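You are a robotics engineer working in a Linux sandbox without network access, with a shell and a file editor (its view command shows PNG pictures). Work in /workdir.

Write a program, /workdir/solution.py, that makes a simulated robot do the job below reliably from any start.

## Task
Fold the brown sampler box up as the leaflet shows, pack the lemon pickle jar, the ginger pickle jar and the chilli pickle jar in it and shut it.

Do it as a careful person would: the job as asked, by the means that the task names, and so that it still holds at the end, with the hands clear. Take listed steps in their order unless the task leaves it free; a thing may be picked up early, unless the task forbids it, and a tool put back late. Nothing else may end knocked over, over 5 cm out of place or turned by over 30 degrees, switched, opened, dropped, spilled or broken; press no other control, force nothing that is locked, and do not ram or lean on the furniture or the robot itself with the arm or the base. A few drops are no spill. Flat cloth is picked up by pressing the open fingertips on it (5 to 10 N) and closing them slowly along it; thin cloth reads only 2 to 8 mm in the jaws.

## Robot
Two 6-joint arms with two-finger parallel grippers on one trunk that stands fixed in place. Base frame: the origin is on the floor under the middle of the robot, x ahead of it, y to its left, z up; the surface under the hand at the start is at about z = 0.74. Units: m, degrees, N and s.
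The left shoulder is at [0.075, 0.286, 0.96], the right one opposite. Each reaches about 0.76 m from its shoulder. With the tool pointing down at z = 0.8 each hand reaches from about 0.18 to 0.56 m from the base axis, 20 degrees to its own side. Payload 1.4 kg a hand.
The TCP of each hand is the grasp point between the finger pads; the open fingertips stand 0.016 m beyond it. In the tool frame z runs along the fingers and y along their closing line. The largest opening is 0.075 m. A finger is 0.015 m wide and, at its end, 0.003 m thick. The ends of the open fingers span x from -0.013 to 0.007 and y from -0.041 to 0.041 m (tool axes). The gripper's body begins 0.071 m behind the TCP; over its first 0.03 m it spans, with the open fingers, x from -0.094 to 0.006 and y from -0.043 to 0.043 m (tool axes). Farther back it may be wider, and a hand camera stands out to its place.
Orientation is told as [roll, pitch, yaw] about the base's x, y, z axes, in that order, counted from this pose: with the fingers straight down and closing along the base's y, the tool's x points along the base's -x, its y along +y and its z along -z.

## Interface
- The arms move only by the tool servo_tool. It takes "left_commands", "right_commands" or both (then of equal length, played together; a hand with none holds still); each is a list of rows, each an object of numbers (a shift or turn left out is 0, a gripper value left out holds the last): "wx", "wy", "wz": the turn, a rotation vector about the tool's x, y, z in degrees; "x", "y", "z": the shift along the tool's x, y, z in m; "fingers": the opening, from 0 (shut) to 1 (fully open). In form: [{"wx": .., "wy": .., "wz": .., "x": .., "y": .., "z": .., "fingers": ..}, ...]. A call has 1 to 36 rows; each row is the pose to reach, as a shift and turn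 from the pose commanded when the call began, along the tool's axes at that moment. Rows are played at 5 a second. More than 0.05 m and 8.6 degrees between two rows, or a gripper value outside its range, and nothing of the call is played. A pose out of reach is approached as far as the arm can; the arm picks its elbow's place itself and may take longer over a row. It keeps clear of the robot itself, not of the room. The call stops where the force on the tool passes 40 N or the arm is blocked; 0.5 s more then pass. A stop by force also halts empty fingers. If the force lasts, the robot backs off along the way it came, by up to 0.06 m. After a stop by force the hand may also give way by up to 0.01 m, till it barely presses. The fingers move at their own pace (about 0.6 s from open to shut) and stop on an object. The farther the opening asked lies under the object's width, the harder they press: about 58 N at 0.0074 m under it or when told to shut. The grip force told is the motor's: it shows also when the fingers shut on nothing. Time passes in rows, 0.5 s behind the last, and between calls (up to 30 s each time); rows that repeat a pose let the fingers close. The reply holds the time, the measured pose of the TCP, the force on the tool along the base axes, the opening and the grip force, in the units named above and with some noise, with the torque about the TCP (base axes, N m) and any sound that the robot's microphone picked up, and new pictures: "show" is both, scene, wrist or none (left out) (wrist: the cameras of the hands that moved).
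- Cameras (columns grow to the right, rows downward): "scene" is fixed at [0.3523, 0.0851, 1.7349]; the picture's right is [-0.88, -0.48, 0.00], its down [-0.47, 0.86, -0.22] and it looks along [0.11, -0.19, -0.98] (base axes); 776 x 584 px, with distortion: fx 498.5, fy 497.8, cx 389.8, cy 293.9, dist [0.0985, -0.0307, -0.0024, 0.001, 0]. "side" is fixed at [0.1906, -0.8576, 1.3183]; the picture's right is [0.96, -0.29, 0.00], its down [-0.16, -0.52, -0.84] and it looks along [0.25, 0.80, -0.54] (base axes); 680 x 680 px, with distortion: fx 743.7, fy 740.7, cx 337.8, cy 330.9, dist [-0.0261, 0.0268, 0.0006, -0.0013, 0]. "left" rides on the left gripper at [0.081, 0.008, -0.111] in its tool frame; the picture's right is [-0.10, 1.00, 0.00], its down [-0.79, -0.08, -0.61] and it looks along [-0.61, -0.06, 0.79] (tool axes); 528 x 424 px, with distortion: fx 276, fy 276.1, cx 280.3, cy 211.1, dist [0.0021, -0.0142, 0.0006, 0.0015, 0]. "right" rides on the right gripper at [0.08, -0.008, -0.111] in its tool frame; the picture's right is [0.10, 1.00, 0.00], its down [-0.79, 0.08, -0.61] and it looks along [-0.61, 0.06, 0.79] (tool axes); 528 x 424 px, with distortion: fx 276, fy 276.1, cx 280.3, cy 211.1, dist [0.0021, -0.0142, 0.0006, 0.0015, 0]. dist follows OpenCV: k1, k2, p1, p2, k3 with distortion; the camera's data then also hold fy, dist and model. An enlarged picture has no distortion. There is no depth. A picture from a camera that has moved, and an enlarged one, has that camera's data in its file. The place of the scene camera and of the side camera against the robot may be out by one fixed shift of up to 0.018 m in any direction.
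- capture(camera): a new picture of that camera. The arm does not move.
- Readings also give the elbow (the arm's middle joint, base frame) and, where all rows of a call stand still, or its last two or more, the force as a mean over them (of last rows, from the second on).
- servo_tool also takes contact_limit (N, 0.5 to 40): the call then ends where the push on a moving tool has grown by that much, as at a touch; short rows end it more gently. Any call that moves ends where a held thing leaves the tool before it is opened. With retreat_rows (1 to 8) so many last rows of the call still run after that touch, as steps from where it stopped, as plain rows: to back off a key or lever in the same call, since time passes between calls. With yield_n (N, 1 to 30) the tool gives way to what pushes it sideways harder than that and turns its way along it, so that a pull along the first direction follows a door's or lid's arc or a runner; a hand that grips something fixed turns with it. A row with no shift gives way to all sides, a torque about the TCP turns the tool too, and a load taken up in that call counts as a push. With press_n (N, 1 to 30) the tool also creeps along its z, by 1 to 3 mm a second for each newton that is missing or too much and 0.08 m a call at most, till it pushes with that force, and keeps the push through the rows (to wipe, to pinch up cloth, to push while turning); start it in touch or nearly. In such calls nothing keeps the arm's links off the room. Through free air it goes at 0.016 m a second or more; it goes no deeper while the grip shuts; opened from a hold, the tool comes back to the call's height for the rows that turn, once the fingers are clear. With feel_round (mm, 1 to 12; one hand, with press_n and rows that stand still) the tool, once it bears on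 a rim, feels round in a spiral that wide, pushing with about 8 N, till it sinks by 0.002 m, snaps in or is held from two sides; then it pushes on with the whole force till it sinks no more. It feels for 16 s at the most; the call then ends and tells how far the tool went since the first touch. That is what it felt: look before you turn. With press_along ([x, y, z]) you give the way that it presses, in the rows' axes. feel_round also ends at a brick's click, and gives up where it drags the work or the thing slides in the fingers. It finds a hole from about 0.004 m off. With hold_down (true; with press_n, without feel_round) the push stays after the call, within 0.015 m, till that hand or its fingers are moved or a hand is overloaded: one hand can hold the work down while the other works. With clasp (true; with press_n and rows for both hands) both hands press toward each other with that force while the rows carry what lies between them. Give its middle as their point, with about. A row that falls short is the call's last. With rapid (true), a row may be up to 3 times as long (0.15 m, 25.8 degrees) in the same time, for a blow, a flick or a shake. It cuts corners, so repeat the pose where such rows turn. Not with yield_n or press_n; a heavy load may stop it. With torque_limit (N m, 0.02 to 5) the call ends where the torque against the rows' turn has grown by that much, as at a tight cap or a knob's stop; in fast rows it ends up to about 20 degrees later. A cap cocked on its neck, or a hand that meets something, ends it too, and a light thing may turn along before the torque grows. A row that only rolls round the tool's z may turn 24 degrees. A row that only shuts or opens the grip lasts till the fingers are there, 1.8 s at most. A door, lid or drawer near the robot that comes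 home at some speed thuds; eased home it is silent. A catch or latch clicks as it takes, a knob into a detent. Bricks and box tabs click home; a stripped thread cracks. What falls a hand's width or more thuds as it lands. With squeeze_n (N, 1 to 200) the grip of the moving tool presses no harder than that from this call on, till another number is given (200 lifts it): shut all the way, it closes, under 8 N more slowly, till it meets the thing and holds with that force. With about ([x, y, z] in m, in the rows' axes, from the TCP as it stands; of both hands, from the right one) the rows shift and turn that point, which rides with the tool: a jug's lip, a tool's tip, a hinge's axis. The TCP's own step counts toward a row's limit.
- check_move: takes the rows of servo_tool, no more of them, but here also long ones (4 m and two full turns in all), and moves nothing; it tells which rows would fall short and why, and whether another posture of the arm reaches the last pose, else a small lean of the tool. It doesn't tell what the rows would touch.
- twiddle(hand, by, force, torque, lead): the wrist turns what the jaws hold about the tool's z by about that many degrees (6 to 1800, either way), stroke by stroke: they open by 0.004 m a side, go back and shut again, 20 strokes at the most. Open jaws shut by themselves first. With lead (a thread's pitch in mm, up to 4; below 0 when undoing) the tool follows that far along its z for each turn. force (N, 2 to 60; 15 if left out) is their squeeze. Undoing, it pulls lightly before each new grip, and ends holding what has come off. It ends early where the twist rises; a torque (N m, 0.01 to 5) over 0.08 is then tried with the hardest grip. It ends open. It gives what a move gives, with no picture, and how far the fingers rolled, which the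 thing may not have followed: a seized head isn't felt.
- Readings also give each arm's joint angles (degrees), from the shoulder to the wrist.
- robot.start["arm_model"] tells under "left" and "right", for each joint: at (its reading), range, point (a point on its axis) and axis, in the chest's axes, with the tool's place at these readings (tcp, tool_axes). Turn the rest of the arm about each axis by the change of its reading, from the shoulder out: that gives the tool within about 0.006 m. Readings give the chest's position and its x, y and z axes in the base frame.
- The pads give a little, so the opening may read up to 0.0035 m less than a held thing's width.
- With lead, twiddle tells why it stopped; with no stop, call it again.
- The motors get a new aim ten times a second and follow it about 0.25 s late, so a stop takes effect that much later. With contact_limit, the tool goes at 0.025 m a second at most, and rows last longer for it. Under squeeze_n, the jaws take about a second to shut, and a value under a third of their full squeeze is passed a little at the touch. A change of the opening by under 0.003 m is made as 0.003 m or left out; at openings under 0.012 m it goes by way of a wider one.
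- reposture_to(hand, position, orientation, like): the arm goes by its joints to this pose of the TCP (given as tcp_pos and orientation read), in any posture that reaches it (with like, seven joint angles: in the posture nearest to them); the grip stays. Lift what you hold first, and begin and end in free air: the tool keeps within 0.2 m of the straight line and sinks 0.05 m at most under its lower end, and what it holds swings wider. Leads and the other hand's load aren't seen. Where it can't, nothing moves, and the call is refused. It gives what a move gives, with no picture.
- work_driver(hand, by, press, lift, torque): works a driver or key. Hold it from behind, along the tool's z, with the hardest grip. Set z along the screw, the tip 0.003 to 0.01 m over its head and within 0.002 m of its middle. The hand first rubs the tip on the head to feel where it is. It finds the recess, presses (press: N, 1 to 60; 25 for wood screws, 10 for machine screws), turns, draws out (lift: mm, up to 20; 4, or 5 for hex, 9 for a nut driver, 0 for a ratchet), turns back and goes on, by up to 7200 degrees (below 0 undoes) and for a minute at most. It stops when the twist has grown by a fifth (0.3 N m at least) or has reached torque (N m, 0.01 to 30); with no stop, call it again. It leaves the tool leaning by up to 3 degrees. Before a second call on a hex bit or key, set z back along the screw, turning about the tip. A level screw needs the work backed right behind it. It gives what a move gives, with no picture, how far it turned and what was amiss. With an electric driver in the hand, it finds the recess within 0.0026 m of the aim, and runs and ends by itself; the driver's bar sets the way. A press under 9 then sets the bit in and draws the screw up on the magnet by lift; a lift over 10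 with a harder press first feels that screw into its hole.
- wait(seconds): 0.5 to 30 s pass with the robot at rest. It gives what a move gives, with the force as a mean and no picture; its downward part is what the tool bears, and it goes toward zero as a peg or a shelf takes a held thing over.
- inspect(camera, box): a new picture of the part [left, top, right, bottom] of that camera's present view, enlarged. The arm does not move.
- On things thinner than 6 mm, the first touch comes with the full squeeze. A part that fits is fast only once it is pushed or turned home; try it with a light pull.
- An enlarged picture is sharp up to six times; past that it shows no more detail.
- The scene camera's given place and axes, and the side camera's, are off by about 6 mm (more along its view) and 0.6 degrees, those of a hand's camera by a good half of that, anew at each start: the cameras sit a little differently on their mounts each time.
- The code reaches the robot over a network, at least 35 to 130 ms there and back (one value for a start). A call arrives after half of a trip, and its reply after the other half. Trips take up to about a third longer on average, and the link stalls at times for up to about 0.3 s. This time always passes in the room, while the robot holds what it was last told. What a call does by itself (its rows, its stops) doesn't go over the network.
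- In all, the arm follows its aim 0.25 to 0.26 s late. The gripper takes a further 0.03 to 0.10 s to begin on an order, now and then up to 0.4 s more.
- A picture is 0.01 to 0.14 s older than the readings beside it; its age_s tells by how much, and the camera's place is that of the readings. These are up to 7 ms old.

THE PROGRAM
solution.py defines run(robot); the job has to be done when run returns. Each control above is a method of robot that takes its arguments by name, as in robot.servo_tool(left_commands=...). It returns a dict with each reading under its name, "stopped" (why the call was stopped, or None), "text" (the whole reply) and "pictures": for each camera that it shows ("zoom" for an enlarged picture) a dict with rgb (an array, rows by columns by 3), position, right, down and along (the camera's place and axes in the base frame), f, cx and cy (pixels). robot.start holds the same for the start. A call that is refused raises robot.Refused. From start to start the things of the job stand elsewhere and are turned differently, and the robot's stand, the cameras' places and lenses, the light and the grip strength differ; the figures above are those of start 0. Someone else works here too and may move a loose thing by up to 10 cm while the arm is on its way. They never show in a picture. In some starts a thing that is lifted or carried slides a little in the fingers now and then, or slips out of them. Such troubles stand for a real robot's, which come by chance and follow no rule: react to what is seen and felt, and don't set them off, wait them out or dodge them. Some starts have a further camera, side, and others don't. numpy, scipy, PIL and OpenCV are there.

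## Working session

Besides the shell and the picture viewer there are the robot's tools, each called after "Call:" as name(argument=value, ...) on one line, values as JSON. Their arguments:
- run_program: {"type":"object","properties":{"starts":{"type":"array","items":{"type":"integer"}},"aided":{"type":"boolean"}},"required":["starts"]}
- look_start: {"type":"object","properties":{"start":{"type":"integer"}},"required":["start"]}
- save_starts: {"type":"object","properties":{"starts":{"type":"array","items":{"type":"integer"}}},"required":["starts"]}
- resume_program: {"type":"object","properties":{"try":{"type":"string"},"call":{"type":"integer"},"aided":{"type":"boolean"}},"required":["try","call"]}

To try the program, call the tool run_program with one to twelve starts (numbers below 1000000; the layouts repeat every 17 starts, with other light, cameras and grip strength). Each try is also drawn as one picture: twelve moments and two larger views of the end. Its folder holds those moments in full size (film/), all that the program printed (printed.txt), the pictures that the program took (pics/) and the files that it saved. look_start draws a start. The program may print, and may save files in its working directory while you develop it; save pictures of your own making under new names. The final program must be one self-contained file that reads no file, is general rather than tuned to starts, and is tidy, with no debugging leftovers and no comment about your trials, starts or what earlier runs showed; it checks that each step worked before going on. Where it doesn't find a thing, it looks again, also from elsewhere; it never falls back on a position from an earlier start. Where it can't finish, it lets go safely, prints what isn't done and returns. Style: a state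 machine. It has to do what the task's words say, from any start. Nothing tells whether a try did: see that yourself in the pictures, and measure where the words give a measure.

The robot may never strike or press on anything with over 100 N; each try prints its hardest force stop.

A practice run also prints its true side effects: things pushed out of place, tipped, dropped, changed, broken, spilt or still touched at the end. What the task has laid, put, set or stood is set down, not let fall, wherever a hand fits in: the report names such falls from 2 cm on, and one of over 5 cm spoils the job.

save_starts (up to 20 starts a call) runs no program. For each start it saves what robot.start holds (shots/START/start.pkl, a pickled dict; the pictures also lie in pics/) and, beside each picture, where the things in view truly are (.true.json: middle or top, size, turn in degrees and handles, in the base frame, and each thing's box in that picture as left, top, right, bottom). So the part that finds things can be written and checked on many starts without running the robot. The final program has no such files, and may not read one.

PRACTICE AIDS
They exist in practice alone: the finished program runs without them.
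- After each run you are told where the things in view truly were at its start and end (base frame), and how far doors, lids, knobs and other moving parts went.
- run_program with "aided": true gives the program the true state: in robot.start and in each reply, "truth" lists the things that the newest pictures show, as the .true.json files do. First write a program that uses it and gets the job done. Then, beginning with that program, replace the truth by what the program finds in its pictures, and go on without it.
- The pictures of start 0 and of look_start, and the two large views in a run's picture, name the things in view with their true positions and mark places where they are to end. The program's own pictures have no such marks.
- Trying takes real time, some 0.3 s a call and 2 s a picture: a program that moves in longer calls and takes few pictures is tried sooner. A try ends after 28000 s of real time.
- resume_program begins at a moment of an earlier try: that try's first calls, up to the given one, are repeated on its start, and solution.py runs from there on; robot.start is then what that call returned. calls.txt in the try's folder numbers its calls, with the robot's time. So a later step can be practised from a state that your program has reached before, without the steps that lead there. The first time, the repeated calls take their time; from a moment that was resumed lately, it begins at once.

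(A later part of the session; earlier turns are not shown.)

```bash
cd /workdir && wc -l src/*.py && cat src/m5_job.py
```

```text
   140 src/dev.py
    29 src/dry.py
   186 src/m0_geo.py
   121 src/m1_box.py
   347 src/m2_see.py
   472 src/m3_rig.py
   494 src/m4_hands.py
   642 src/m5_job.py
    82 src/m6_run.py
  2513 total
# ---------------------------------------------------------------- the job

# Where the box is worked on (x, y, heading), so that both arms reach the part in hand.
CLAW_PLACE = (0.395, -0.12, 46)
EAR_PLACE = (0.402, -0.05, 55)
FRONT_EAR_PLACE = (0.385, -0.04, 55)
ROLL_PLACE = (0.335, -0.125, 53)
TIP_PLACE = (0.41, -0.03, 48)
LID_PLACE = (0.415, -0.03, 60)
WING_PLACE = (0.418, -0.02, 51)
SHUT_PLACE = (0.396, -0.028, 75)

# The steps of the job in their order: the state that begins each, and what it gets done.
STEPS = (('side_walls', ('far wall', 'near wall')), ('back_ears', ('near back ear', 'far back ear')),
         ('front_ears', ('near front ear', 'far front ear')), ('roll_front', ('front wall',)), ('back_wall', ('back wall',)),
         ('crease_lid', ('lid crease',)), ('wings', ('near wing', 'far wing')), ('flap', ('flap',)), ('pack', tuple(LIDS)),
         ('lower_lid', ('flap in the tray',)), ('press_lid', ('shut lid',)))

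# The least angles at which the creases have to stay for the later steps.
LEAST = {'near back ear': 84, 'far back ear': 84, 'near front ear': 62, 'far front ear': 70, 'near wing': 86, 'far wing': 86, 'flap': 52}

# The angle of the back wall while a finger holds it against the ears.
HELD_BACK = 86

# The gap in millimetres that the hands should have at a working place, and the steps by which a place is changed to get it.
ENOUGH_ROOM = 16
PLACE_STEPS = np.array([(0.006, 0, 0), (0, 0.006, 0), (0, 0, 1.5), (0, -0.006, -1.5), (0.006, 0, -1.5)])

TABLE_EDGE = 0.3
POCKETS = ((22, -40, 3), (-38, -6, 3), (25, 21, 3))


class Job(Hands):
    """The state machine: each state does one step, checks it and names the next state."""
    ear_place, flap_place, shut_place, hook = EAR_PLACE, SHUT_PLACE, SHUT_PLACE, None

    def survey(self):
        self.rest_both()
        self.search(np.arange(-180, 180, 5))
        self.see_jars('scene')
        for hand, views in (('right', ((40, 0, 35), (20, 20, -35))), ('left', ((60, 20, 35), (90, 30, -35)))):
            for u, v, lean in views:
                tip = self.tracker.box.point((u, v, 130))
                tip[:2] = np.clip(tip[:2], (0.34, -0.07), (0.42, 0.05))
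                R = facing(self.arms[hand].radial(tip), 15) @ rot([1, 0, 0], lean * 0.6) @ rot(UP, lean)
                self.travel(hand, Aim(tip, R, 75))
                self.see_jars(hand, early=True)
            self.rest(hand)
        self.find_leaflet()
        return self.clear_table

    def room_at(self, place, poses, **creases):
        """The least gap to the room and the robot's body in these poses, if the box lay at this place with these creases."""
        before = self.tracker.state
        self.tracker.put(*place, 1)
        for crease, angle in creases.items():
            self.tracker.expect(crease, angle, 1)
        room = min(self.planner(hand, aim.opening).rate([aim], ignore=('table', 'card', 'jar', 'arm', 'elbow')) for hand, aim in poses())
        self.tracker.state = before
        return room

    def roomy_place(self, usual, poses, **creases):
        """Shifts and turns a working place, step by step, until these poses have enough room there."""
        place, room = usual, self.room_at(usual, poses, **creases)
        for _ in range(7):
            if room < ENOUGH_ROOM:
                near = [np.add(place, step) for step in np.vstack([PLACE_STEPS, -PLACE_STEPS])]
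                room, place = max([(room, place)] + [(self.room_at(other, poses, **creases), other) for other in near], key=lambda option: option[0])
        return place

    def shutting_poses(self):
        return [('right', self.at_back(-210, 25, 26)), ('right', self.at_back(-180, 11, 19)), ('left', self.at_front(147, 90))]

    def choose_places(self):
        self.ear_place = self.roomy_place(EAR_PLACE, lambda: [('right', aim) for aim in self.back_ear_aims(1)[2:12:3]], **{'near wall': 80})
        self.flap_place = self.roomy_place(SHUT_PLACE, lambda: [('right', self.on_flap(self.lid(22), 25, 160, 0)), ('left', self.on_roll(10, 12, 9, 35))], back=16, lid=42)
        self.shut_place = self.roomy_place(SHUT_PLACE, self.shutting_poses)

    def clear_table(self):
        """Stands fallen jars up, and moves those aside that stand where the box is going to be worked on."""
        if loose := [jar for jar in LIDS if jar not in self.done]:
            self.find_jars(loose)
            self.choose_places()
            places = (CLAW_PLACE, self.ear_place, FRONT_EAR_PLACE, ROLL_PLACE) if 'front wall' not in self.done \
                else (TIP_PLACE, LID_PLACE, WING_PLACE, self.flap_place, self.shut_place) if 'flap' not in self.done else (self.shut_place,)
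            swept = self.swept(*places)
            if in_the_way := list(self.fallen) or self.jars_near(swept, 0.031):
                for jar in sorted(in_the_way, key=lambda jar: -self.tracker.jar(jar)[:2].sum()):
                    self.shift_jar(jar, swept)
                self.rest_both()
                return self.clear_table
        return self.next_step()

    def next_step(self):
        return next(getattr(self, state) for state, parts in STEPS if not self.done.issuperset(parts))

    # ---- side walls

    def side_walls(self):
        """Chooses a wall that is still to be raised, and the place on it where the right hand has most room."""
        todo = [s for s in (-1, 1) if SIDES[s] + ' wall' not in self.done]
        if not todo:
            return self.next_step()
        if todo == [1]:
            self.place_tray(CLAW_PLACE)
        planner, options = self.planner('right', 74), []
        for top, u, s in itertools.product((145, 135), (0, -25, 25, -50, 50), todo):
            crease, lean = self.side(s, u), min(top, 138) if s > 0 else top
            aims = [crease.finger(np.array([-14, 0, z]), 87, 74, pitch=pitch) for z, pitch in ((45, 0), (7, 16), (0, 0))]
            aims.append(self.clawing(crease, np.zeros(3), lean + 3, 45, 27))
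            x, y, _ = crease.point((60, 0, 0))
            room = min(25, planner.rate(aims, ignore=('table', 'card')), (x - y - TABLE_EDGE) * 707)
            options.append((room - (145 - top) + self.tracker.angle(SIDES[s] + ' wall'), s, u, lean))
        room, *self.hook = max(options, key=lambda option: option[0])
        if room < 0 and len(todo) == 2 or room < -30 and todo == [-1]:
            return self.pull_blank
        require(room > -30, 'the side wall is out of reach')
        return self.claw_wall

    def pull_blank(self):
        """Draws the flat blank closer, with both fingertips on the table behind its far edge or its front edge."""
        def behind(pitch, gap, z, newtons=0):
            tip = self.tracker.box.point(np.add(edge, np.multiply(outward, gap)) + UP * z)
            return Aim(tip, facing(bearing(self.tracker.box.axes @ outward), pitch), 75, -UP * newtons)

        offset = self.tracker.box.local(lying(*EAR_PLACE).origin)
        edge, outward = min((((-72, -131, 0), (0, -1, 0)), ((192.6, 0, 0), (1, 0, 0))), key=lambda option: offset @ option[1])
        stroke = np.clip(-offset @ outward, 30, 130)
        ways = [(hand, pitch) for pitch in (10, 20, 30, 40) for hand in ('right', 'left') if self.planner(hand, 75).rate(
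            [behind(pitch, 24, 60), behind(pitch, 24, 0), behind(pitch, -stroke, 0)], ignore=('table', 'card', 'leaflet', 'arm')) > 3]
        require(ways, 'the blank is out of reach')
        hand, pitch = ways[0]
        self.approach(hand, lambda: behind(pitch, 18, 60), 'scene')
        self.go(hand, [behind(pitch, 18, z) for z in (25, 12, 6, 2)] + [behind(pitch, 18, 1, 4)] * 2)
        level = self.tracker.box.local(self.arms[hand].pose.tip)[2]
        self.go(hand, [behind(pitch, gap, level, 3) for gap in steps(18, 6 - stroke, 6)] + [behind(pitch, 10 - stroke, z) for z in (level, 15, 70)])
        self.tracker.put(*self.tracker.box.point(np.multiply(outward, -stroke))[:2], self.tracker.heading, 12)
        self.locate('scene', hand)
        self.rest(hand)
        return self.clear_table

    @staticmethod
    def clawing(crease, tip, lean, gap, newtons):
        """The jaws shut on a wall's width, the inner finger pressed into the crease; less so, once the wall has risen."""
        k = ramp(lean, 105, 140)
        return crease.finger(tip, lean, gap, gap - 8, force=-way(90 + 14 * k) * newtons * (1 - 0.2 * k))

    def over_wall(self, x, z, gap, newtons=0, pitch=0):
        """The jaws upright across the chosen side wall, told by the inner fingertip."""
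        return self.side(*self.hook[:2]).finger(np.array([x, 0, z]), 86.5, gap, pitch=pitch, force=-UP * newtons)._replace(at=None)

    def claw_wall(self):
        """One finger stands in the crease, the other hooks the wall's edge, and the hand leans inward.
        The wall keeps half of that bend, so that it takes a few strokes."""
        def inner_tip():
            return crease.local(arm.pose.tip) - way(86.5 - 90) * arm.width / 2

        (s, u, top), arm = self.hook, self.arms['right']
        wall = SIDES[s] + ' wall'
        self.approach('right', lambda: self.over_wall(-14, 45, 73.5, pitch=8), *(['scene'] if self.tracker.angle(wall) < 15 else []))
        crease, angle = self.side(s, u), self.tracker.angle(wall)
        if angle > 36:
            return self.pinch_wall
        self.go('right', [self.over_wall(-14, z, 73.5, pitch=z / 6) for z in (25, 12, 6, 3)] + [self.over_wall(-14, 2, 73.5, n) for n in (5, 10, 10)])
        level = inner_tip()[2]
        newtons, span = 27 - 5 * ramp(angle, 5, 25) - self.failures['claw_wall'], 49.5 * cs(angle)[0]
        self.go('right', [self.over_wall(-10, level, 61.5, 12)] + [self.over_wall(-3, level, 49.5, n) for n in (12, 12, newtons, newtons)])
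        newtons -= np.clip(arm.force[2] - newtons + 2, 0, 12)
        self.go('right', [self.over_wall(-3, level, 49.5, newtons)])
        self.tracker.loosen(2, **{wall: 15})
        self.go('right', [Aim(opening=gap) for gap in steps(49.5, span - 10, 3.5) + [span - 10] for _ in range(3)], squeeze_n=24)
        width, tip = arm.width, inner_tip()
        self.go('right', [self.clawing(crease, tip, lean, width, newtons) for lean in [88.5] + steps(88.5, top, 6) + [top] * 2])
        self.go('right', [crease.finger(tip, top, 57.5, force=-UP * 10)] * 2 + [crease.finger(tip + UP * 5, top, 59.5)]
                + [crease.finger(tip + (-9, 0, 8), lean, 68) for lean in steps(top, 86.5)] + [self.over_wall(-14, 45, 73.5, pitch=8)], squeeze_n=200)
        self.measure(wall, (angle / 2 + 28, angle, 72), 'right')
        return self.claw_wall

    def pinch_wall(self):
        """The jaws rise with the edge of the steep wall while they close, which turns it upright between them."""
        wall = SIDES[self.hook[0]] + ' wall'
        self.go('right', [self.over_wall(*at, pitch=16) for at in ((-14, 20, 73.5), (-14, 7, 73.5), (-8, 6, 55))])
        self.go('right', [self.over_wall(*at, pitch=16) for at in ((-5, 6, 45), (-4, 12, 34), (-3, 16, 24), (-3, 18, 15), (-3, 18, 8))], pace=0.15)
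        self.pinch('right', self.side(*self.hook[:2]).astride(88, 0, 16, 16), 1, 4.5, f'the {wall}')
        self.tracker.expect(wall, 86, 3)
        self.tracker.loosen(4)
        self.locate('right')
        self.carry('right', CLAW_PLACE if self.hook[0] < 0 and 'near wall' not in self.done else self.ear_place)
        return self.bend_wall

    def bend_wall(self):
        """Bends the pinched wall far enough inward that it stays up."""
        def astride(angle, opening, out=0):
            return crease.astride(angle, opening, radius + out, 16)

        s, tip = self.hook[0], self.arms['right'].pose.tip
        wall, crease = SIDES[s] + ' wall', self.side(s, self.tracker.box.local(tip)[0])
        radius = np.clip(crease.local(tip)[2] - 3, 16, 26)
        self.go('right', [astride(angle, 0) for angle in steps(88, 145)])
        self.rig.wait(15)
        require(self.arms['right'].width > 1, f'the {wall} slipped out of the jaws')
        self.go('right', [astride(angle, 0) for angle in steps(145, 82)] + [astride(82, 30, out) for out in (1, 9, 69)])
        self.tracker.loosen(4)
        require(self.measure(wall, (76, 45), 'right', 'scene') > 60, f'the {wall} does not stay up')
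        self.done.add(wall)
        return self.side_walls

    # ---- ears

    def back_ears(self):
        self.place_tray(self.ear_place)
        self.rest('right')
        self.hold_down('left', 165, 20, 25)
        for s in SIDES:
            self.fold_ear('right', f'{SIDES[s]} back ear', lambda: self.back_ear_aims(s))
        self.lift_off('left')
        return self.front_ears

    def place_tray(self, place):
        """Brings the tray back to its place, should it have slid away."""
        if self.misplaced(place, 11):
            self.take_far_wall()
            self.carry('right', place)
            self.let_go('right')

    def front_ears(self):
        self.rest('left')
        self.take_far_wall()
        self.carry('right', FRONT_EAR_PLACE)
        self.press_far_wall(84, 12)
        self.fold_ear('left', 'near front ear', self.near_front_ear_aims)
        self.fold_ear('left', 'far front ear', self.far_front_ear_aims)
        self.press_far_wall(84, 0)
        return self.roll_front

    def fold_ear(self, hand, ear, aims):
        if ear not in self.done:
            self.approach(hand, lambda: aims()[0])
            self.go(hand, aims())
            self.tracker.loosen(2, **{ear.split()[0] + ' wall': 6})
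            require(self.measure(ear, (90, 75, 45, 10), *HANDS, 'scene') > LEAST[ear], f'the {ear} does not stay in')
            self.done.add(ear)

    def at_ear(self, s, end, along, inside, height=26, gap=0, lean=86, pitch=0, yaw=0, push=(0, 0)):
        """The inner fingertip, told from the hinge of an ear at the back (end -1) or the front (end 1)."""
        wall, crease, beyond = self.tracker.angle(SIDES[s] + ' wall'), self.side(s, end * 83.2), ALONG * -end
        inward, (c, n) = way(wall + 90), cs(pitch)
        tip = way(wall) * height + inward * inside + beyond * along
        aim = crease.aim(tip, -way(lean) * c - ALONG * n, rot(np.cross(beyond, inward), yaw) @ ALONG, gap, beyond * push[0] + inward * push[1], tip)
        return aim._replace(tip=aim.tip + aim.R[:, 1] * np.sign(aim.R[:, 1] @ crease.axes[:, 0]) * gap / 2000)

    def back_ear_aims(self, s):
        """One finger sweeps the ear round and squeezes it against the side wall, which the other finger backs.
        The hand leans away from the ear at first, so that it pushes low down and does not tip the wall over."""
        def sweep(angle, height=26):
            c, n = cs(angle)
            return self.at_ear(s, -1, 45 * c + 12 * ramp(angle, 50, 100), np.interp(angle, (70, 150), (45, 40)) * n - 5 * c, height,
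                               np.interp(angle, (20, 75, 100, 150), (0, 58, 57, 36)), np.interp(angle, (-20, 15, 30, 80), (82, 67, 67, 86)),
< truncated lines 270-390 >
...hat the hand stays within reach."""
        box, aim_for = self.tracker.box, self.grip_on_box('left')

        def tipped(angle, hinge):
            c, s = cs(angle)
            axes, edge = box.axes @ rot(ALONG, -angle), box.point((hinge + (83 - hinge) * (1 - c) + 30 * s, 0, 0))
            tray = Frame(edge - axes[:, 0] * hinge / 1000, axes)
            return tray, aim_for(tray)._replace(at=edge - box.axes[:, 0] * 0.049)
        self.tipped = tipped

    def level_tray(self):
        """Lays the tray flat again, if the left hand holds it tipped."""
        if self.tipped:
            tipped, self.tipped = self.tipped, None
            tray, flat = tipped(0, 0)
            angle = -rotvec(self.arms['left'].pose.R @ flat.R.T) @ tray.axes[:, 1] / RAD
            if abs(angle) > 4:
                self.go('left', [tipped(a, 88 if angle < 0 else -86.5)[1] for a in steps(angle, 0, 5)])

    def back_wall(self):
        """Tips the tray up onto its back wall, which lies on the table."""
        self.take_front_wall()
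        self.carry('left', TIP_PLACE)
        self.prepare_tipping()
        course = [(a, 6 * ramp(a, 0, 25)) for a in steps(0, 89, 5) + [89] * 6] + [(a, 2 * ramp(a, 40, 89)) for a in steps(89, 0, 6)]
        self.go('left', [self.tipped(angle, -86.5)[1]._replace(force=-UP * newtons) for angle, newtons in course])
        self.level_tray()
        require(self.arms['left'].width > 7, 'the box slipped out of the jaws')
        self.tracker.loosen(4)
        require(self.measure('back', (35, 18, 0), 'scene', 'left') > 6, 'the back wall does not stay bent')
        self.done.add('back wall')
        return self.crease_lid

    def on_flap(self, lid, v, lean, opening, out=0):
        """The jaws astride the flap of a lid in this frame, leaning at an angle to the table."""
        slope = math.degrees(math.atan2(-lid.axes[2, 0], lid.axes[2, 2]))
        return withdrawn(lid.crease((-298.4, v, 0), (-1, 0, 0), ALONG).astride(lean - slope, opening, 18, 25), out)

    def crease_lid(self):
        """The left hand offers the flap to the right one, which bends the lid over while it keeps the back wall down."""
        def offered(opening, out=0):
            return self.on_flap(self.tracker.panel('lid'), -20, self.slope() + self.tracker.angle('flap') + 25 + out / 4, opening, out)

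        self.take_front_wall()
        self.carry('left', LID_PLACE)
        self.prepare_tipping()
        tipped, flat = self.tipped, self.tracker.box
        self.go('left', [tipped(angle, 88)[1] for angle in steps(0, -25, 5)])
        try:
            self.tracker.box = tipped(-25, 88)[0]
            self.tracker.loosen(3, back=8, lid=4)
            self.approach('right', lambda: offered(70, 45), 'scene')
            self.go('right', [offered(70), offered(40), offered(12)])
            self.pinch('right', offered(0), 1, 4.5, 'the flap')
        finally:
            self.tracker.box = flat
        start = -25, self.tracker.angle('back'), self.tracker.angle('lid')
        course = [*np.linspace(start, (0, 15, 70), 7), *np.linspace((0, 15, 70), (15, 0, 114), 7), *[(15, 0, 114)] * 6,
                  *np.linspace((15, 0, 114), (0, 32, 56), 7)]
        ways = {'left': [], 'right': []}
        for angle, back, lid in course:
            tray, aim = tipped(angle, 88 if angle < 0 else -135.4)
            ways['left'].append(aim)
            ways['right'].append(self.on_flap(self.tracker.panel('lid', tray, back=back, lid=lid), -20, back + lid - angle, 0))
        self.rig.move(ways)
        last = ways['right'][-1]._replace(opening=30)
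        self.go('right', [last] * 2 + [withdrawn(last, 45)])
        self.level_tray()
        self.tracker.expect('back', 28, 12)
        self.tracker.loosen(3, flap=4)
        require(self.measure('lid', (58, 35, 5), 'scene', 'right', 'left') > 30, 'the lid does not stay bent')
        self.done.add('lid crease')
        return self.wings

    def lid(self, slope=None):
        """The frame of the lid as it stands, or as it would stand if it were pushed to this slope."""
        back, lid = self.tracker.angle('back'), self.tracker.angle('lid')
        change = 0 if slope is None else slope - back - lid
        return self.tracker.panel('lid', back=back + 0.25 * change, lid=lid + 0.75 * change)

    def wings(self):
        self.take_front_wall()
        self.carry('left', WING_PLACE)
        for s in SIDES:
            wing = SIDES[s] + ' wing'
            if self.tracker.angle(wing) < 50:
                self.bend_wing(s)
            for _ in range(3):
                if wing not in self.done:
                    self.squeeze_wing(s)
            require(wing in self.done, f'the {wing} does not stay in')
        return self.flap

    def bend_wing(self, s):
        wing = SIDES[s] + ' wing'

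        def on_wing(angle, opening, slope=70, out=0):
            tip = self.lid(slope).crease((-257, s * 77, 0), (0, s, 0), (-1, 0, 0)).point(way(angle) * 20)
            crease = self.lid(70).crease((-257, s * 77, 0), (0, s, 0), (-1, 0, 0))
            return withdrawn(crease.aim(np.zeros(3), -ALONG, -way(angle), opening)._replace(tip=tip), out)

        self.tracker.loosen(1, back=2, lid=4)
        self.approach('right', lambda: on_wing(self.tracker.angle(wing), 60, self.slope(), 70), 'scene')
        angle, slope = self.tracker.angle(wing), self.slope()
        self.go('right', [on_wing(angle, 60, slope)] + [on_wing(angle, 60 - 45 * k, slope + (70 - slope) * k) for k in (0.3, 0.6, 1)])
        self.pinch('right', on_wing(angle, 0), 1, 4.5, f'the {wing}')
        self.go('right', [on_wing(a, 0) for a in steps(angle, 138) + [138] * 2 + steps(138, 75)] + [on_wing(75, 16)] * 2 + [on_wing(75, 25, out=70)])
        self.tracker.expect(wing, 72, 8)
        self.tracker.loosen(2, back=5, lid=7)
        self.locate('scene', 'right')
        require(self.tracker.angle(wing) > 50, f'the {wing} does not stay bent')

    def squeeze_wing(self, s):
        """One finger stays behind the lid while the other sweeps the wing over and squeezes it flat against the lid."""
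        wing = SIDES[s] + ' wing'

        def astride(v, inner, outer, newtons=0, out=0):
            aim = self.lid(min(self.slope(), 78)).aim((0, 0, 0), (1, 0, 0), (0, -s, 0), inner - outer, (0, -s * newtons, 0))
            return aim._replace(tip=self.lid().point((-253 - out, s * v, (inner + outer) / 2)))

        self.approach('right', lambda: astride(112, 33, -20, out=80))
        self.go('right', [astride(112, 33, -20)])
        self.go('right', [astride(*step) for step in ((90, 33, -20, 1), (78, 33, -16, 3), (66, 30, -12, 3.5), (56, 26, -8, 3.5),
                                                     (50, 19, -5, 3), (45, 13, -3, 2), (40, 11, -3, 2))], pace=0.25)
        self.go('right', [astride(40, 4.5, -1.5)._replace(opening=0)] * 8)
        flat = 2 < self.arms['right'].width < 9
        self.go('right', [astride(56, 15, -10), astride(80, 30, -15), astride(104, 30, -15), astride(104, 30, -15, out=90)])
        self.tracker.expect(wing, 91 if flat else 80, 4)
        self.tracker.loosen(2, back=3, lid=5)
        self.locate('scene', 'right')
        if flat and self.tracker.angle(wing) > LEAST[wing]:
            self.done.add(wing)

    def flap(self):
        def on_flap(slope, lean, opening, out=0):
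            return self.on_flap(self.lid(slope), 25, lean, opening, out)

        def standing(opening, out=0):
            return on_flap(self.slope(), self.slope() + self.tracker.angle('flap') - 8, opening, out)

        self.take_front_wall()
        self.rest('right')
        self.carry('left', SHUT_PLACE)
        if 'flap' not in self.done:
            self.approach('right', lambda: standing(70, 55))
            self.go('right', [standing(70), standing(40), standing(12)])
            lean = 68 + self.tracker.angle('flap')
            self.pinch('right', on_flap(68, lean, 0), 1, 4.5, 'the flap')
            self.go('right', [on_flap(*at, 0) for at in np.linspace((68, lean), (22, 160), 12)])
            require(self.arms['right'].width > 1, 'the flap slipped out of the jaws')
            self.go('right', [on_flap(*at, 0) for at in np.linspace((22, 160), (54, 123), 6)] + [on_flap(54, 123, 20)] * 2 + [on_flap(54, 123, 30, 60)])
            self.tracker.expect('flap', 66, 2)
            self.tracker.loosen(2, back=5, lid=9)
            self.locate('scene', 'right')
            self.rest('right')
            self.done.add('flap')
        self.let_go('left')
        return self.pack

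    # ---- jars and lid

    def place_box(self):
        """Brings the box back to where it is packed and shut, should it have been moved."""
        self.rest_both()
        self.locate('scene')
        if self.misplaced(SHUT_PLACE, 18):
            self.take_front_wall()
            self.carry('left', SHUT_PLACE)
            self.let_go('left')
            self.rest('left')

    def pack(self):
        """Packs the jar that is easiest to reach, or brings one closer. One that has dropped into the box is set anew."""
        self.place_box()
        self.find_jars([jar for jar in LIDS if jar not in self.done])
        if self.fallen:
            return self.clear_table
        outside = [jar for jar in LIDS if not self.packed(jar) or jar in self.upset and self.grasps(jar)]
        self.stowed = {jar: self.tracker.box.local(self.tracker.jar(jar)) for jar in LIDS if jar not in outside}
        self.done = self.done - set(LIDS) | set(self.stowed)
        if not outside:
            return self.lower_lid
        pocket = max(POCKETS, key=lambda pocket: min([50] + [np.linalg.norm(other - pocket) for other in self.stowed.values()]))
        targets = [(self.tracker.box.point(pocket), self.tracker.heading - 90 + yaw) for yaw in (10, 0)]
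        moves = [(least < 0, move.grip, jar, move) for jar in outside for least in (2, -5) if (move := self.plan_move(jar, targets, least))]
        if not moves:
            self.shift_jar(max(outside, key=lambda jar: self.grasps(jar)[:1]), self.swept(SHUT_PLACE))
        elif self.pick(*(chosen := min(moves, key=lambda move: move[:2])[2:])):
            self.set_down(*chosen, pocket)
        return self.pack

    def at_back(self, u, z, lean=16, newtons=0, pitch=8):
        """The right hand behind the box, wide open, told by its lower fingertip."""
        crease = self.tracker.box.crease((-86.5, 0, HALF), (-1, 0, 0), ALONG)
        return crease.finger(np.array([-86.5 - u, 0, z - HALF]), lean, -75, pitch=pitch, force=unit([-1, 0, -0.3]) * newtons)

    def at_front(self, u, z, lean=50, gap=0, force=None):
        """The left hand before the box, told by its upper fingertip."""
        return self.front().finger(np.array([u - 86.5, 0, z - HALF]), lean, gap, pitch=22, force=force)

    def lower_lid(self):
        """One right finger raises the back wall and the other brings the lid down, until the wings are in the tray.
        The left fingers keep the box from sliding away."""
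        self.approach('left', lambda: self.at_front(125, 80))
        self.go('left', [self.at_front(115, 44), self.at_front(87, 44)], pace=0.5)
        self.tracker.loosen(1)
        low = ramp(self.slope(), 72, 46)
        self.approach('right', lambda: self.at_back(-210 - 80 * low, 25 + 15 * low, 26 + 9 * low, 0, 8 + 7 * low))
        self.go('right', [self.at_back(-210, 25, 26), self.at_back(-180, 11, 19)]
                + [self.at_back(u, z) for u, z in ((-160, 11), (-140, 11), (-122, 11), (-119, 19), (-116, 27))])
        push = ((-112, 31, 2), (-108, 33, 3), (-104, 34, 4), (-100, 34, 5), (-96, 34, 6), (-92, 34, 7), (-88, 34, 7), (-88, 34, 7))
        self.rig.move({'left': [self.at_front(87, 44, force=np.array([-n, 0, 0])) for _, _, n in push],
                       'right': [self.at_back(u, z, 16, n) for u, z, n in push]})
        self.go('right', [self.at_back(-88, 34, lean, 6) for lean in steps(16, 56, 5)])
        self.go('left', [self.at_front(u, 44) for u in (92, 100, 125)] + [self.at_front(135, 60)])
        self.tracker.loosen(6, flap=4)
        self.locate('left', 'scene', spread=2, guesses=[dict(back=back, lid=lid) for back, lid in ((HELD_BACK, 69), (72, 65), (58, 58))])
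        require(self.slope() > 148 and min(self.tracker.angle(SIDES[s] + ' wing') for s in SIDES) > 75, 'the wings did not go in')
        return self.tuck_flap

    def tuck_flap(self):
        """The left hand straddles the lid's front edge: one finger holds the flap in while the other presses the lid down."""
        def astride(gape, flap, clear=0, lower=None):
            edge = (-86.5, 0, HALF) + way(180 - HELD_BACK) * 48.9 + way(gape) * 163
            upper = edge - way(gape) * 22 + way(gape + 90) * (HALF + clear)
            u, _, z = upper - (lower or edge + way(gape - flap) * 21 + way(gape - flap + 90) * (HALF + clear))
            return self.at_front(upper[0], upper[2], math.degrees(math.atan2(-u, z)), math.hypot(u, z))

        gape, flap = 180 - self.slope(), self.tracker.angle('flap')
        self.go('left', [self.at_front(135, 90), withdrawn(astride(gape, flap, 12), 45), astride(gape, flap, 12), astride(gape, flap, 3)]
                + [astride(*angles) for angles in np.linspace((gape, flap), (20, 118), 8)] + [astride(angle, 118) for angle in (20, 18, 16, 14, 12, 12)])
        self.go('left', [astride(gape, 90, 0, (u, 0, z)) for gape, u, z in ((11.5, 76, 67), (11, 86, 70), (10, 100, 69), (8, 110, 62), (5, 112, 54), (2, 112, 46), (0, 112, 41))])
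        self.rig.move({'left': [astride(10, 90, 0, (112, 0, 68)), self.at_front(115, 120, 60, 60)],
                       'right': [withdrawn(self.arms['right'].pose, millimetres) for millimetres in (20, 80)]})
        self.tracker.loosen(6)
        self.look_at_lid()
        require(self.slope() > 168, 'the flap did not go in')
        self.done.add('flap in the tray')
        return self.press_lid

    def look_at_lid(self):
        self.locate('left', 'scene', spread=3, guesses=[dict(back=back, lid=lid, flap=flap) for back, lid, flap in (
            (87, 93, 88), (87, 85, 90), (86, 74, 72), (65, 62, 70), (45, 55, 70))])

    def press_lid(self):
        """Presses the lid and the front wall's top home."""
        def on_top(u, z, newtons=0):
            return self.on_top(u, 0, z, newtons, (0.3, -0.15))

        self.rest('left')
        self.approach('right', lambda: on_top(62, 110))
        for u, newtons in ((60, 10), (82, 24), (80.5, 29)):
            self.go('right', [on_top(u, z) for z in (80, 70, 62, 57)] + [on_top(u, 54, newtons * k) for k in (0.3, 0.6) + (1,) * 10] + [on_top(u, 80)])
        self.rest('right')
        return self.inspect

    def inspect(self):
        self.travel('left', self.at_front(115, 120, 60, 60))
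        self.tracker.loosen(3)
        self.look_at_lid()
        require(self.slope() > 175, 'the lid does not stay shut')
        self.done.add('shut lid')
        self.rest('left')
        return None
```

```bash
cd /workdir && sed -n 268,392p src/m5_job.py; cat src/m6_run.py; cat t75.py; cat off2.py
```

```text
    def near_front_ear_aims(self):
        def sweep(angle, height=26):
            c, n = cs(angle)
            inside = 43 * n - 5 * c
            return self.at_ear(1, 1, 44 * c + 8 * ramp(angle, 0, 70), inside, height, max(0, inside + 12), np.interp(angle, (30, 110), (60, 86)),
                               10 - 6 * ramp(angle, 0, 70), 0, np.array([-n, c]) * 2.5 * ramp(angle, 0, 60))

        return [sweep(-20, 75), sweep(-20, 45)] + [sweep(angle) for angle in [-20] + steps(-20, 140, 10) + [140] * 4] \
            + [self.at_ear(1, 1, -27, 30, height, 42, pitch=pitch) for height, pitch in ((26, 4), (50, 8), (75, 14))]

    def far_front_ear_aims(self):
        """The shut fingers draw the ear in and press it against its wall, which the other hand holds."""
        def sweep(angle, height=28):
            c, n = cs(angle)
            crease = self.front(-84 + 46 * n - 14 * max(c, 0) + 9 * ramp(angle, 100, 150))
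            return crease.jaws((46 * c - 3.3, 0, height), 75, 0, np.interp(angle, (0, 90, 140), (32, 26, 33)), np.array([-n, c, 0]) * 3 * ramp(angle, 0, 60))

        return [sweep(-15, 80), sweep(-15, 50)] + [sweep(angle) for angle in [-15] + steps(-15, 165, 10) + [165] * 4 + steps(165, 115)] + [sweep(115, 85)]

    # ---- front wall

    def get_under_front(self):
        """Sets the near wall upright; then the right hand lifts the tray so that the left fingers get under the front wall."""
        def beside(angle, up=0):
            return self.side(1, 45).jaws(way(angle) * 38 + way(angle - 90) * 5 + UP * up, np.interp(angle, (40, 86), (72, 83)), 0)

        def low(u, z):
            return self.front(25).jaws((u - 86.5, 0, z - HALF), 47, 0, 18)

        self.approach('left', lambda: beside(40, 45))
        self.go('left', [beside(40)] + [beside(angle) for angle in steps(40, 96) + [96] * 3 + steps(96, 55, 3)] + [beside(40), beside(40, 45)])
        self.tracker.expect('near wall', 73, 4)
        self.approach('left', lambda: low(205, 70))
        grip = self.arms['right'].pose
        self.go('right', [raised(grip, 26)._replace(R=rot(self.tracker.box.axes[:, 1], -6) @ grip.R)], pace=0.25)
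        self.go('left', [low(212, 40), low(210, 11), low(168, 9)])
        self.go('right', [raised(grip, 12)], pace=0.3)

    def roll_front(self):
        """One left finger raises the front wall and rolls the inner wall over the ears; the other backs the front wall.
        The inner wall is rocked on the way, which lets an ear that it has caught creep back into its place."""
        def behind(front, roll, closing=0):
            """The inner finger behind the inner wall, with the front wall at one angle and the roll at another."""
            radius = 23 + 10 * max(ramp(front, 55, 90), ramp(roll, 22, 60)) + 8 * ramp(roll, 130, 155)
            tip = way(front) * 49.1 + way(front + roll / 2) * 6.9 + way(front + roll) * radius + way(front + roll - 90) * 3
            lean, gap = np.interp(closing, (90, 135, 158), (60, 85, 91)), np.interp(closing, (90, 135, 158), (60, 41, 28))
            return self.front(25).finger(tip, lean - 13 * ramp(roll, 22, 10), gap * ramp(roll, 22, 72), pitch=16)

        self.take_far_wall()
        self.carry('right', ROLL_PLACE)
        front, roll = self.tracker.angle('front'), min(90, self.tracker.angle('top') + self.tracker.angle('inner'))
        if front < 20:
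            self.get_under_front()
            front, roll = 5, 10
        else:
            entry = behind(front - 8, roll - 12)
            self.travel('left', withdrawn(entry, 60))
            self.go('left', [entry])
        self.press_far_wall(76, 15)
        self.go('left', [behind(a, max(roll, 10 + a * 0.13)) for a in steps(front, 90, 7)])
        self.press_far_wall(88, 15)
        self.go('left', [behind(90, a) for a in steps(max(roll, 22), 90) + [100, 112, 112, 100, 88, 88] * 4])
        self.go('left', [behind(90, a, a) for a in steps(84, 152, 6)])
        for _ in range(3):
            if self.arms['left'].width > 10.8:
                self.go('left', [behind(90, 158, 158)] * 3 + [self.on_roll(25, z, opening, 16, lean) for z, opening, lean in ((10, 18, 90), (11, 10, 88))]
                        + [self.on_roll(25, 12, 0, 16, 87)] * 4)
        require(7.5 < self.arms['left'].width < 11.5, 'the front wall does not roll shut')
        self.pinching.add('left')
        for name, angle in (('front', 90), ('top', 64), ('inner', 116), ('near wall', 89), ('far wall', 89), ('near front ear', 90), ('far front ear', 90)):
            self.tracker.expect(name, angle, 2)
        self.locate('left')
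        self.go('left', [self.on_roll(25, 20, 13, 16)] * 2)
        for newtons in (8, 8, 8, 12, 18):
            self.go('left', [self.on_roll(42, 20, 13, 35)] * 2, squeeze_n=200)
            for squeeze in (200, newtons):
                self.go('left', [self.on_roll(42, 20, 0, 35)] * 5, squeeze_n=squeeze)
            if self.arms['left'].width < 9.6 and self.arms['left'].grip < newtons + 6:
                break
        self.press_far_wall(88, 0)
        self.let_go('right')
        return self.lock_front

    def on_top(self, u, v, z, newtons=0, lean=(0, 0.1)):
        return self.tracker.box.aim((u, v, z), (*lean, -1), (-1, 0, 0), 0, -UP * newtons)

    def lock_front(self):
        """The left hand keeps the roll together while the right fingertips press its tabs into the slots."""
        def on_top(z, newtons=0):
            return self.on_top(81.5, -48, z, newtons)

        self.approach('right', lambda: on_top(85))
        self.rig.heard = ''
        self.go('right', [on_top(z) for z in (66, 60, 56)] + [on_top(53, n) for n in (4, 8, 12)])
        for newtons in (18, 23, 27, 29, 31, 31, 33, 33):
            if 'click' not in self.rig.heard:
                self.go('right', [on_top(52, newtons - 2), on_top(52, newtons)])
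                self.rig.wait(2)
        self.go('right', [on_top(55), on_top(100)])
        require('click' in self.rig.heard, 'the tabs did not click into their slots')
        self.done.add('front wall')
        for name, angle in (('front', 89.5), ('top', 77), ('inner', 102), ('near wall', 89), ('far wall', 89), ('near front ear', 90), ('far front ear', 90)):
            self.tracker.lock(name, angle)
        self.rest('right')
        self.let_go('left')
        return self.back_wall

    # ---- back wall, wings and flap

    def prepare_tipping(self):
        """Sets up the function that tips the tray, which the left hand holds, about a line across it: it gives the
        tray's frame and the hand's aim. The tray slides on the table meanwhile, so that the hand stays within reach."""
        box, aim_for = self.tracker.box, self.grip_on_box('left')

        def tipped(angle, hinge):
            c, s = cs(angle)
            axes, edge = box.axes @ rot(ALONG, -angle), box.point((hinge + (83 - hinge) * (1 - c) + 30 * s, 0, 0))
            tray = Frame(edge - axes[:, 0] * hinge / 1000, axes)
            return tray, aim_for(tray)._replace(at=edge - box.axes[:, 0] * 0.049)
        self.tipped = tipped

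    def level_tray(self):
        """Lays the tray flat again, if the left hand holds it tipped."""
        if self.tipped:
            tipped, self.tipped = self.tipped, None
    # ---- the machine

    def free_hand(self, hand):
        """Lets go of whatever the hand holds, without dropping it, and draws the hand back."""
        arm = self.arms[hand]
        if self.picked and arm.grip > 30 and 38 < arm.width < 47 and np.linalg.norm(arm.pose.tip - self.picked[0]) > 0.01:
            home = Aim(*self.picked)
            with contextlib.suppress(Trouble):
                self.go(hand, [raised(arm.pose, 68 + (home.tip - arm.pose.tip)[2] * 1000)] + [raised(home, z) for z in (68, 12, 5, 1, -1)], pace=0.5)
        pose = arm.pose._replace(opening=min(arm.width + 14, 75) if arm.width > 1 else 0)
        if not self.resting(hand):
            for aims in ([pose] * 3, [withdrawn(pose, 30)], [raised(withdrawn(pose, 30), 50)]):
                with contextlib.suppress(Trouble):
                    self.go(hand, aims, squeeze_n=200)
        self.pinching.discard(hand)

    def free_hands(self):
        self.free_hand('right')
        with contextlib.suppress(Trouble):
            self.level_tray()
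        self.free_hand('left')
        for hand in ('right', 'left', 'right'):
            with contextlib.suppress(Trouble):
                self.rest(hand)

    def recover(self):
        """With the hands clear, looks at how things stand, and strikes off what has come undone."""
        self.free_hands()
        if not self.found:
            return self.survey
        tracker = self.tracker
        tracker.loosen(10, **{name: 4 if name in self.done & {'flap', 'near wing', 'far wing'} else 10 for name in NAMES[1:] if tracker.angle(name) > 10})
        if self.done.issuperset(LIDS):
            self.travel('left', self.at_front(115, 120, 60, 60))
            self.look_at_lid()
            self.done.discard('flap in the tray')
            if self.slope() > 168:
                self.done.add('flap in the tray')
                return self.press_lid
        else:
            self.look_round()
        self.done -= {name for name, least in LEAST.items() if tracker.angle(name) < least - 8 and ('ear' not in name or tracker.angle('front') < 20)}
        return self.clear_table

    def look_round(self):
        """Finds the box again, with the fixed camera and with each hand above it, and sees whether a fold has come undone."""
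        guesses = [{}]
        if 'front wall' not in self.done:
            guesses += [{name: angle} for name in self.done if 'ear' in name.split() for angle in (90, 55, 10)]
        if 'front wall' not in self.done and 'far front ear' in self.done:
            guesses += [dict(front=a, top=b / 2, inner=b / 2) for a, b in ((2, 2), (25, 15), (48, 50), (50, 95), (88, 95), (88, 170))]
        self.locate('scene', guesses=guesses)
        for hand in HANDS:
            tip = self.tracker.box.point((40, 0, 160))
            tip[:2] = np.clip(tip[:2], (0.34, -0.07), (0.42, 0.05))
            with contextlib.suppress(Trouble):
                self.travel(hand, Aim(tip, facing(self.arms[hand].radial(tip), 15), 75))
            self.locate(hand, 'scene', guesses=guesses)
            self.rest(hand)

    def work(self, state):
        """Runs the states. After a step that went wrong it recovers and goes on with the first step that is not done."""
        visits = collections.Counter()
        while state and max(self.failures.values(), default=0) < 5:
            visits[state.__name__] += 1
            try:
                require(visits[state.__name__] < 25, 'no headway')
                state = state()
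            except Trouble as trouble:
                print(f'{state.__name__}: {trouble}')
                self.failures[state.__name__] += 1
                state = self.recover
        if state:
            self.free_hands()
            print('Not done:', ', '.join(part + ' jar' * (part in LIDS) for _, parts in STEPS for part in parts if part not in self.done))
        else:
            print('The box is folded, packed and shut.')


def run(robot):
    job = Job(robot)
    job.work(job.survey)
exec(open('/workdir/off3.py').read())
import time
seen=set()
for run in sorted(glob.glob('/workdir/runs/123_*'))+sorted(glob.glob('/workdir/runs/118_*')):
    run=run.split('/')[-1]; L=int(run.split('start')[1])%17; f=snaps(run,'claw_wall')
    if not f or L in seen: continue
    seen.add(L); load(f[0]); t=time.time(); s=job; job.choose_places(); t=time.time()-t
    P=(lambda: [('right', aim) for aim in s.back_ear_aims(1)[2:12:3]],{'near wall':80}),(lambda: [('right', s.on_flap(s.lid(22), 25, 160, 0)), ('left', s.on_roll(10, 12, 9, 35))],dict(back=16,lid=42)),(s.shutting_poses,{})
    print('L%d d%.3f'%(L,s.depth),' | '.join('%s %.0f>%.0f'%(np.multiply(p,(1000,1000,1)),s.room_at(u,ps,**c),s.room_at(p,ps,**c)) for p,u,(ps,c) in zip((s.ear_place,s.flap_place,s.shut_place),(EAR_PLACE,SHUT_PLACE,SHUT_PLACE),P)),'%.1fs'%t,flush=True)
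import pickle,sys,glob,json
exec(''.join(open('/workdir/src/'+f).read()+'\n\n' for f in ('m0_geo.py','m1_box.py','m2_see.py','m3_rig.py','m4_hands.py','m5_job.py')))
np.set_printoptions(precision=0,suppress=True,linewidth=200)
class Fake:
    def __init__(s,i): s.start=pickle.load(open(f'/workdir/shots/{i}/start.pkl','rb'))
job=Job(Fake(0)); tr=job.tracker
def park(h,aim=None):
    a=job.arms[h]; aim=aim or REST[h]; a.q=a.solve(aim)[0]; a.reading=a.command=(aim.tip,aim.R)
    if aim.opening is not None: a.width=aim.opening
def mk(place,**ang):
    tr.put(*place,1)
    for k,v in ang.items(): tr.expect(k.replace('_',' '),v,1)
def chk(h,aims,show=False):
    a=job.arms[h]; q=None; Q=[]; M=[]; W=[]; w=0
    for aim in aims:
        if aim.tip is None: continue
        q,m0,(t,R)=a.solve(aim,q); w=w if aim.opening is None else aim.opening
        q,m=a.chain.inverse(t,R,q); Q.append(q); M.append(min(m,m0)); W.append(w)
    P=job.planner(h,max(W)); G={k:round(g.min()*1000) for k,g in P.gaps(np.array(Q)).items()}
    if show:
        for q,m,w in zip(Q,M,W): print('  ',np.degrees(q),round(m),{k:round(g[0]*1000) for k,g in job.planner(h,w).gaps(q[None]).items() if g[0]<.025})
    k=int(np.argmin(M))
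    return round(M[k]),G,np.degrees(Q[k])
def brief(r): return 'm%d '%r[0]+(str(r[2]) if r[0]<6 else '')+' '.join('%s%d'%(k[:2],v) for k,v in r[1].items() if v<15 and k not in('card','table'))
for h in HANDS: park(h)
def load(f):
    n,state,last,blob=pickle.load(open(f,'rb')); blob=pickle.loads(blob)
    job.__dict__.update(blob['job']); tr.__dict__.update(blob['tracker'])
    for h,d in blob['arms'].items():
        a=job.arms[h]; c=a.chain; a.__dict__.update(d); a.chain=c; lim=c.limits; c.__dict__.update(d['chain']); c.limits=lim
job.arms['left'].stopped=False
_B=np.array([[2,19,-114,11],[-75,16,-88,45],[22,18,-158,22],[92,0,-137,23],[-2,26,-75,32.]]); _B=np.vstack([_B,_B*[1,-1,1,1]])/1000
def body(aim):
    C=aim.tip+_B[:,:3]@aim.R.T; d=np.maximum([-.1,-.43,.807]-C,C-[.15,.43,.852]); return round((np.linalg.norm(np.maximum(d,0),axis=1)+np.minimum(d.max(1),0)-_B[:,3]).min()*1000)
```

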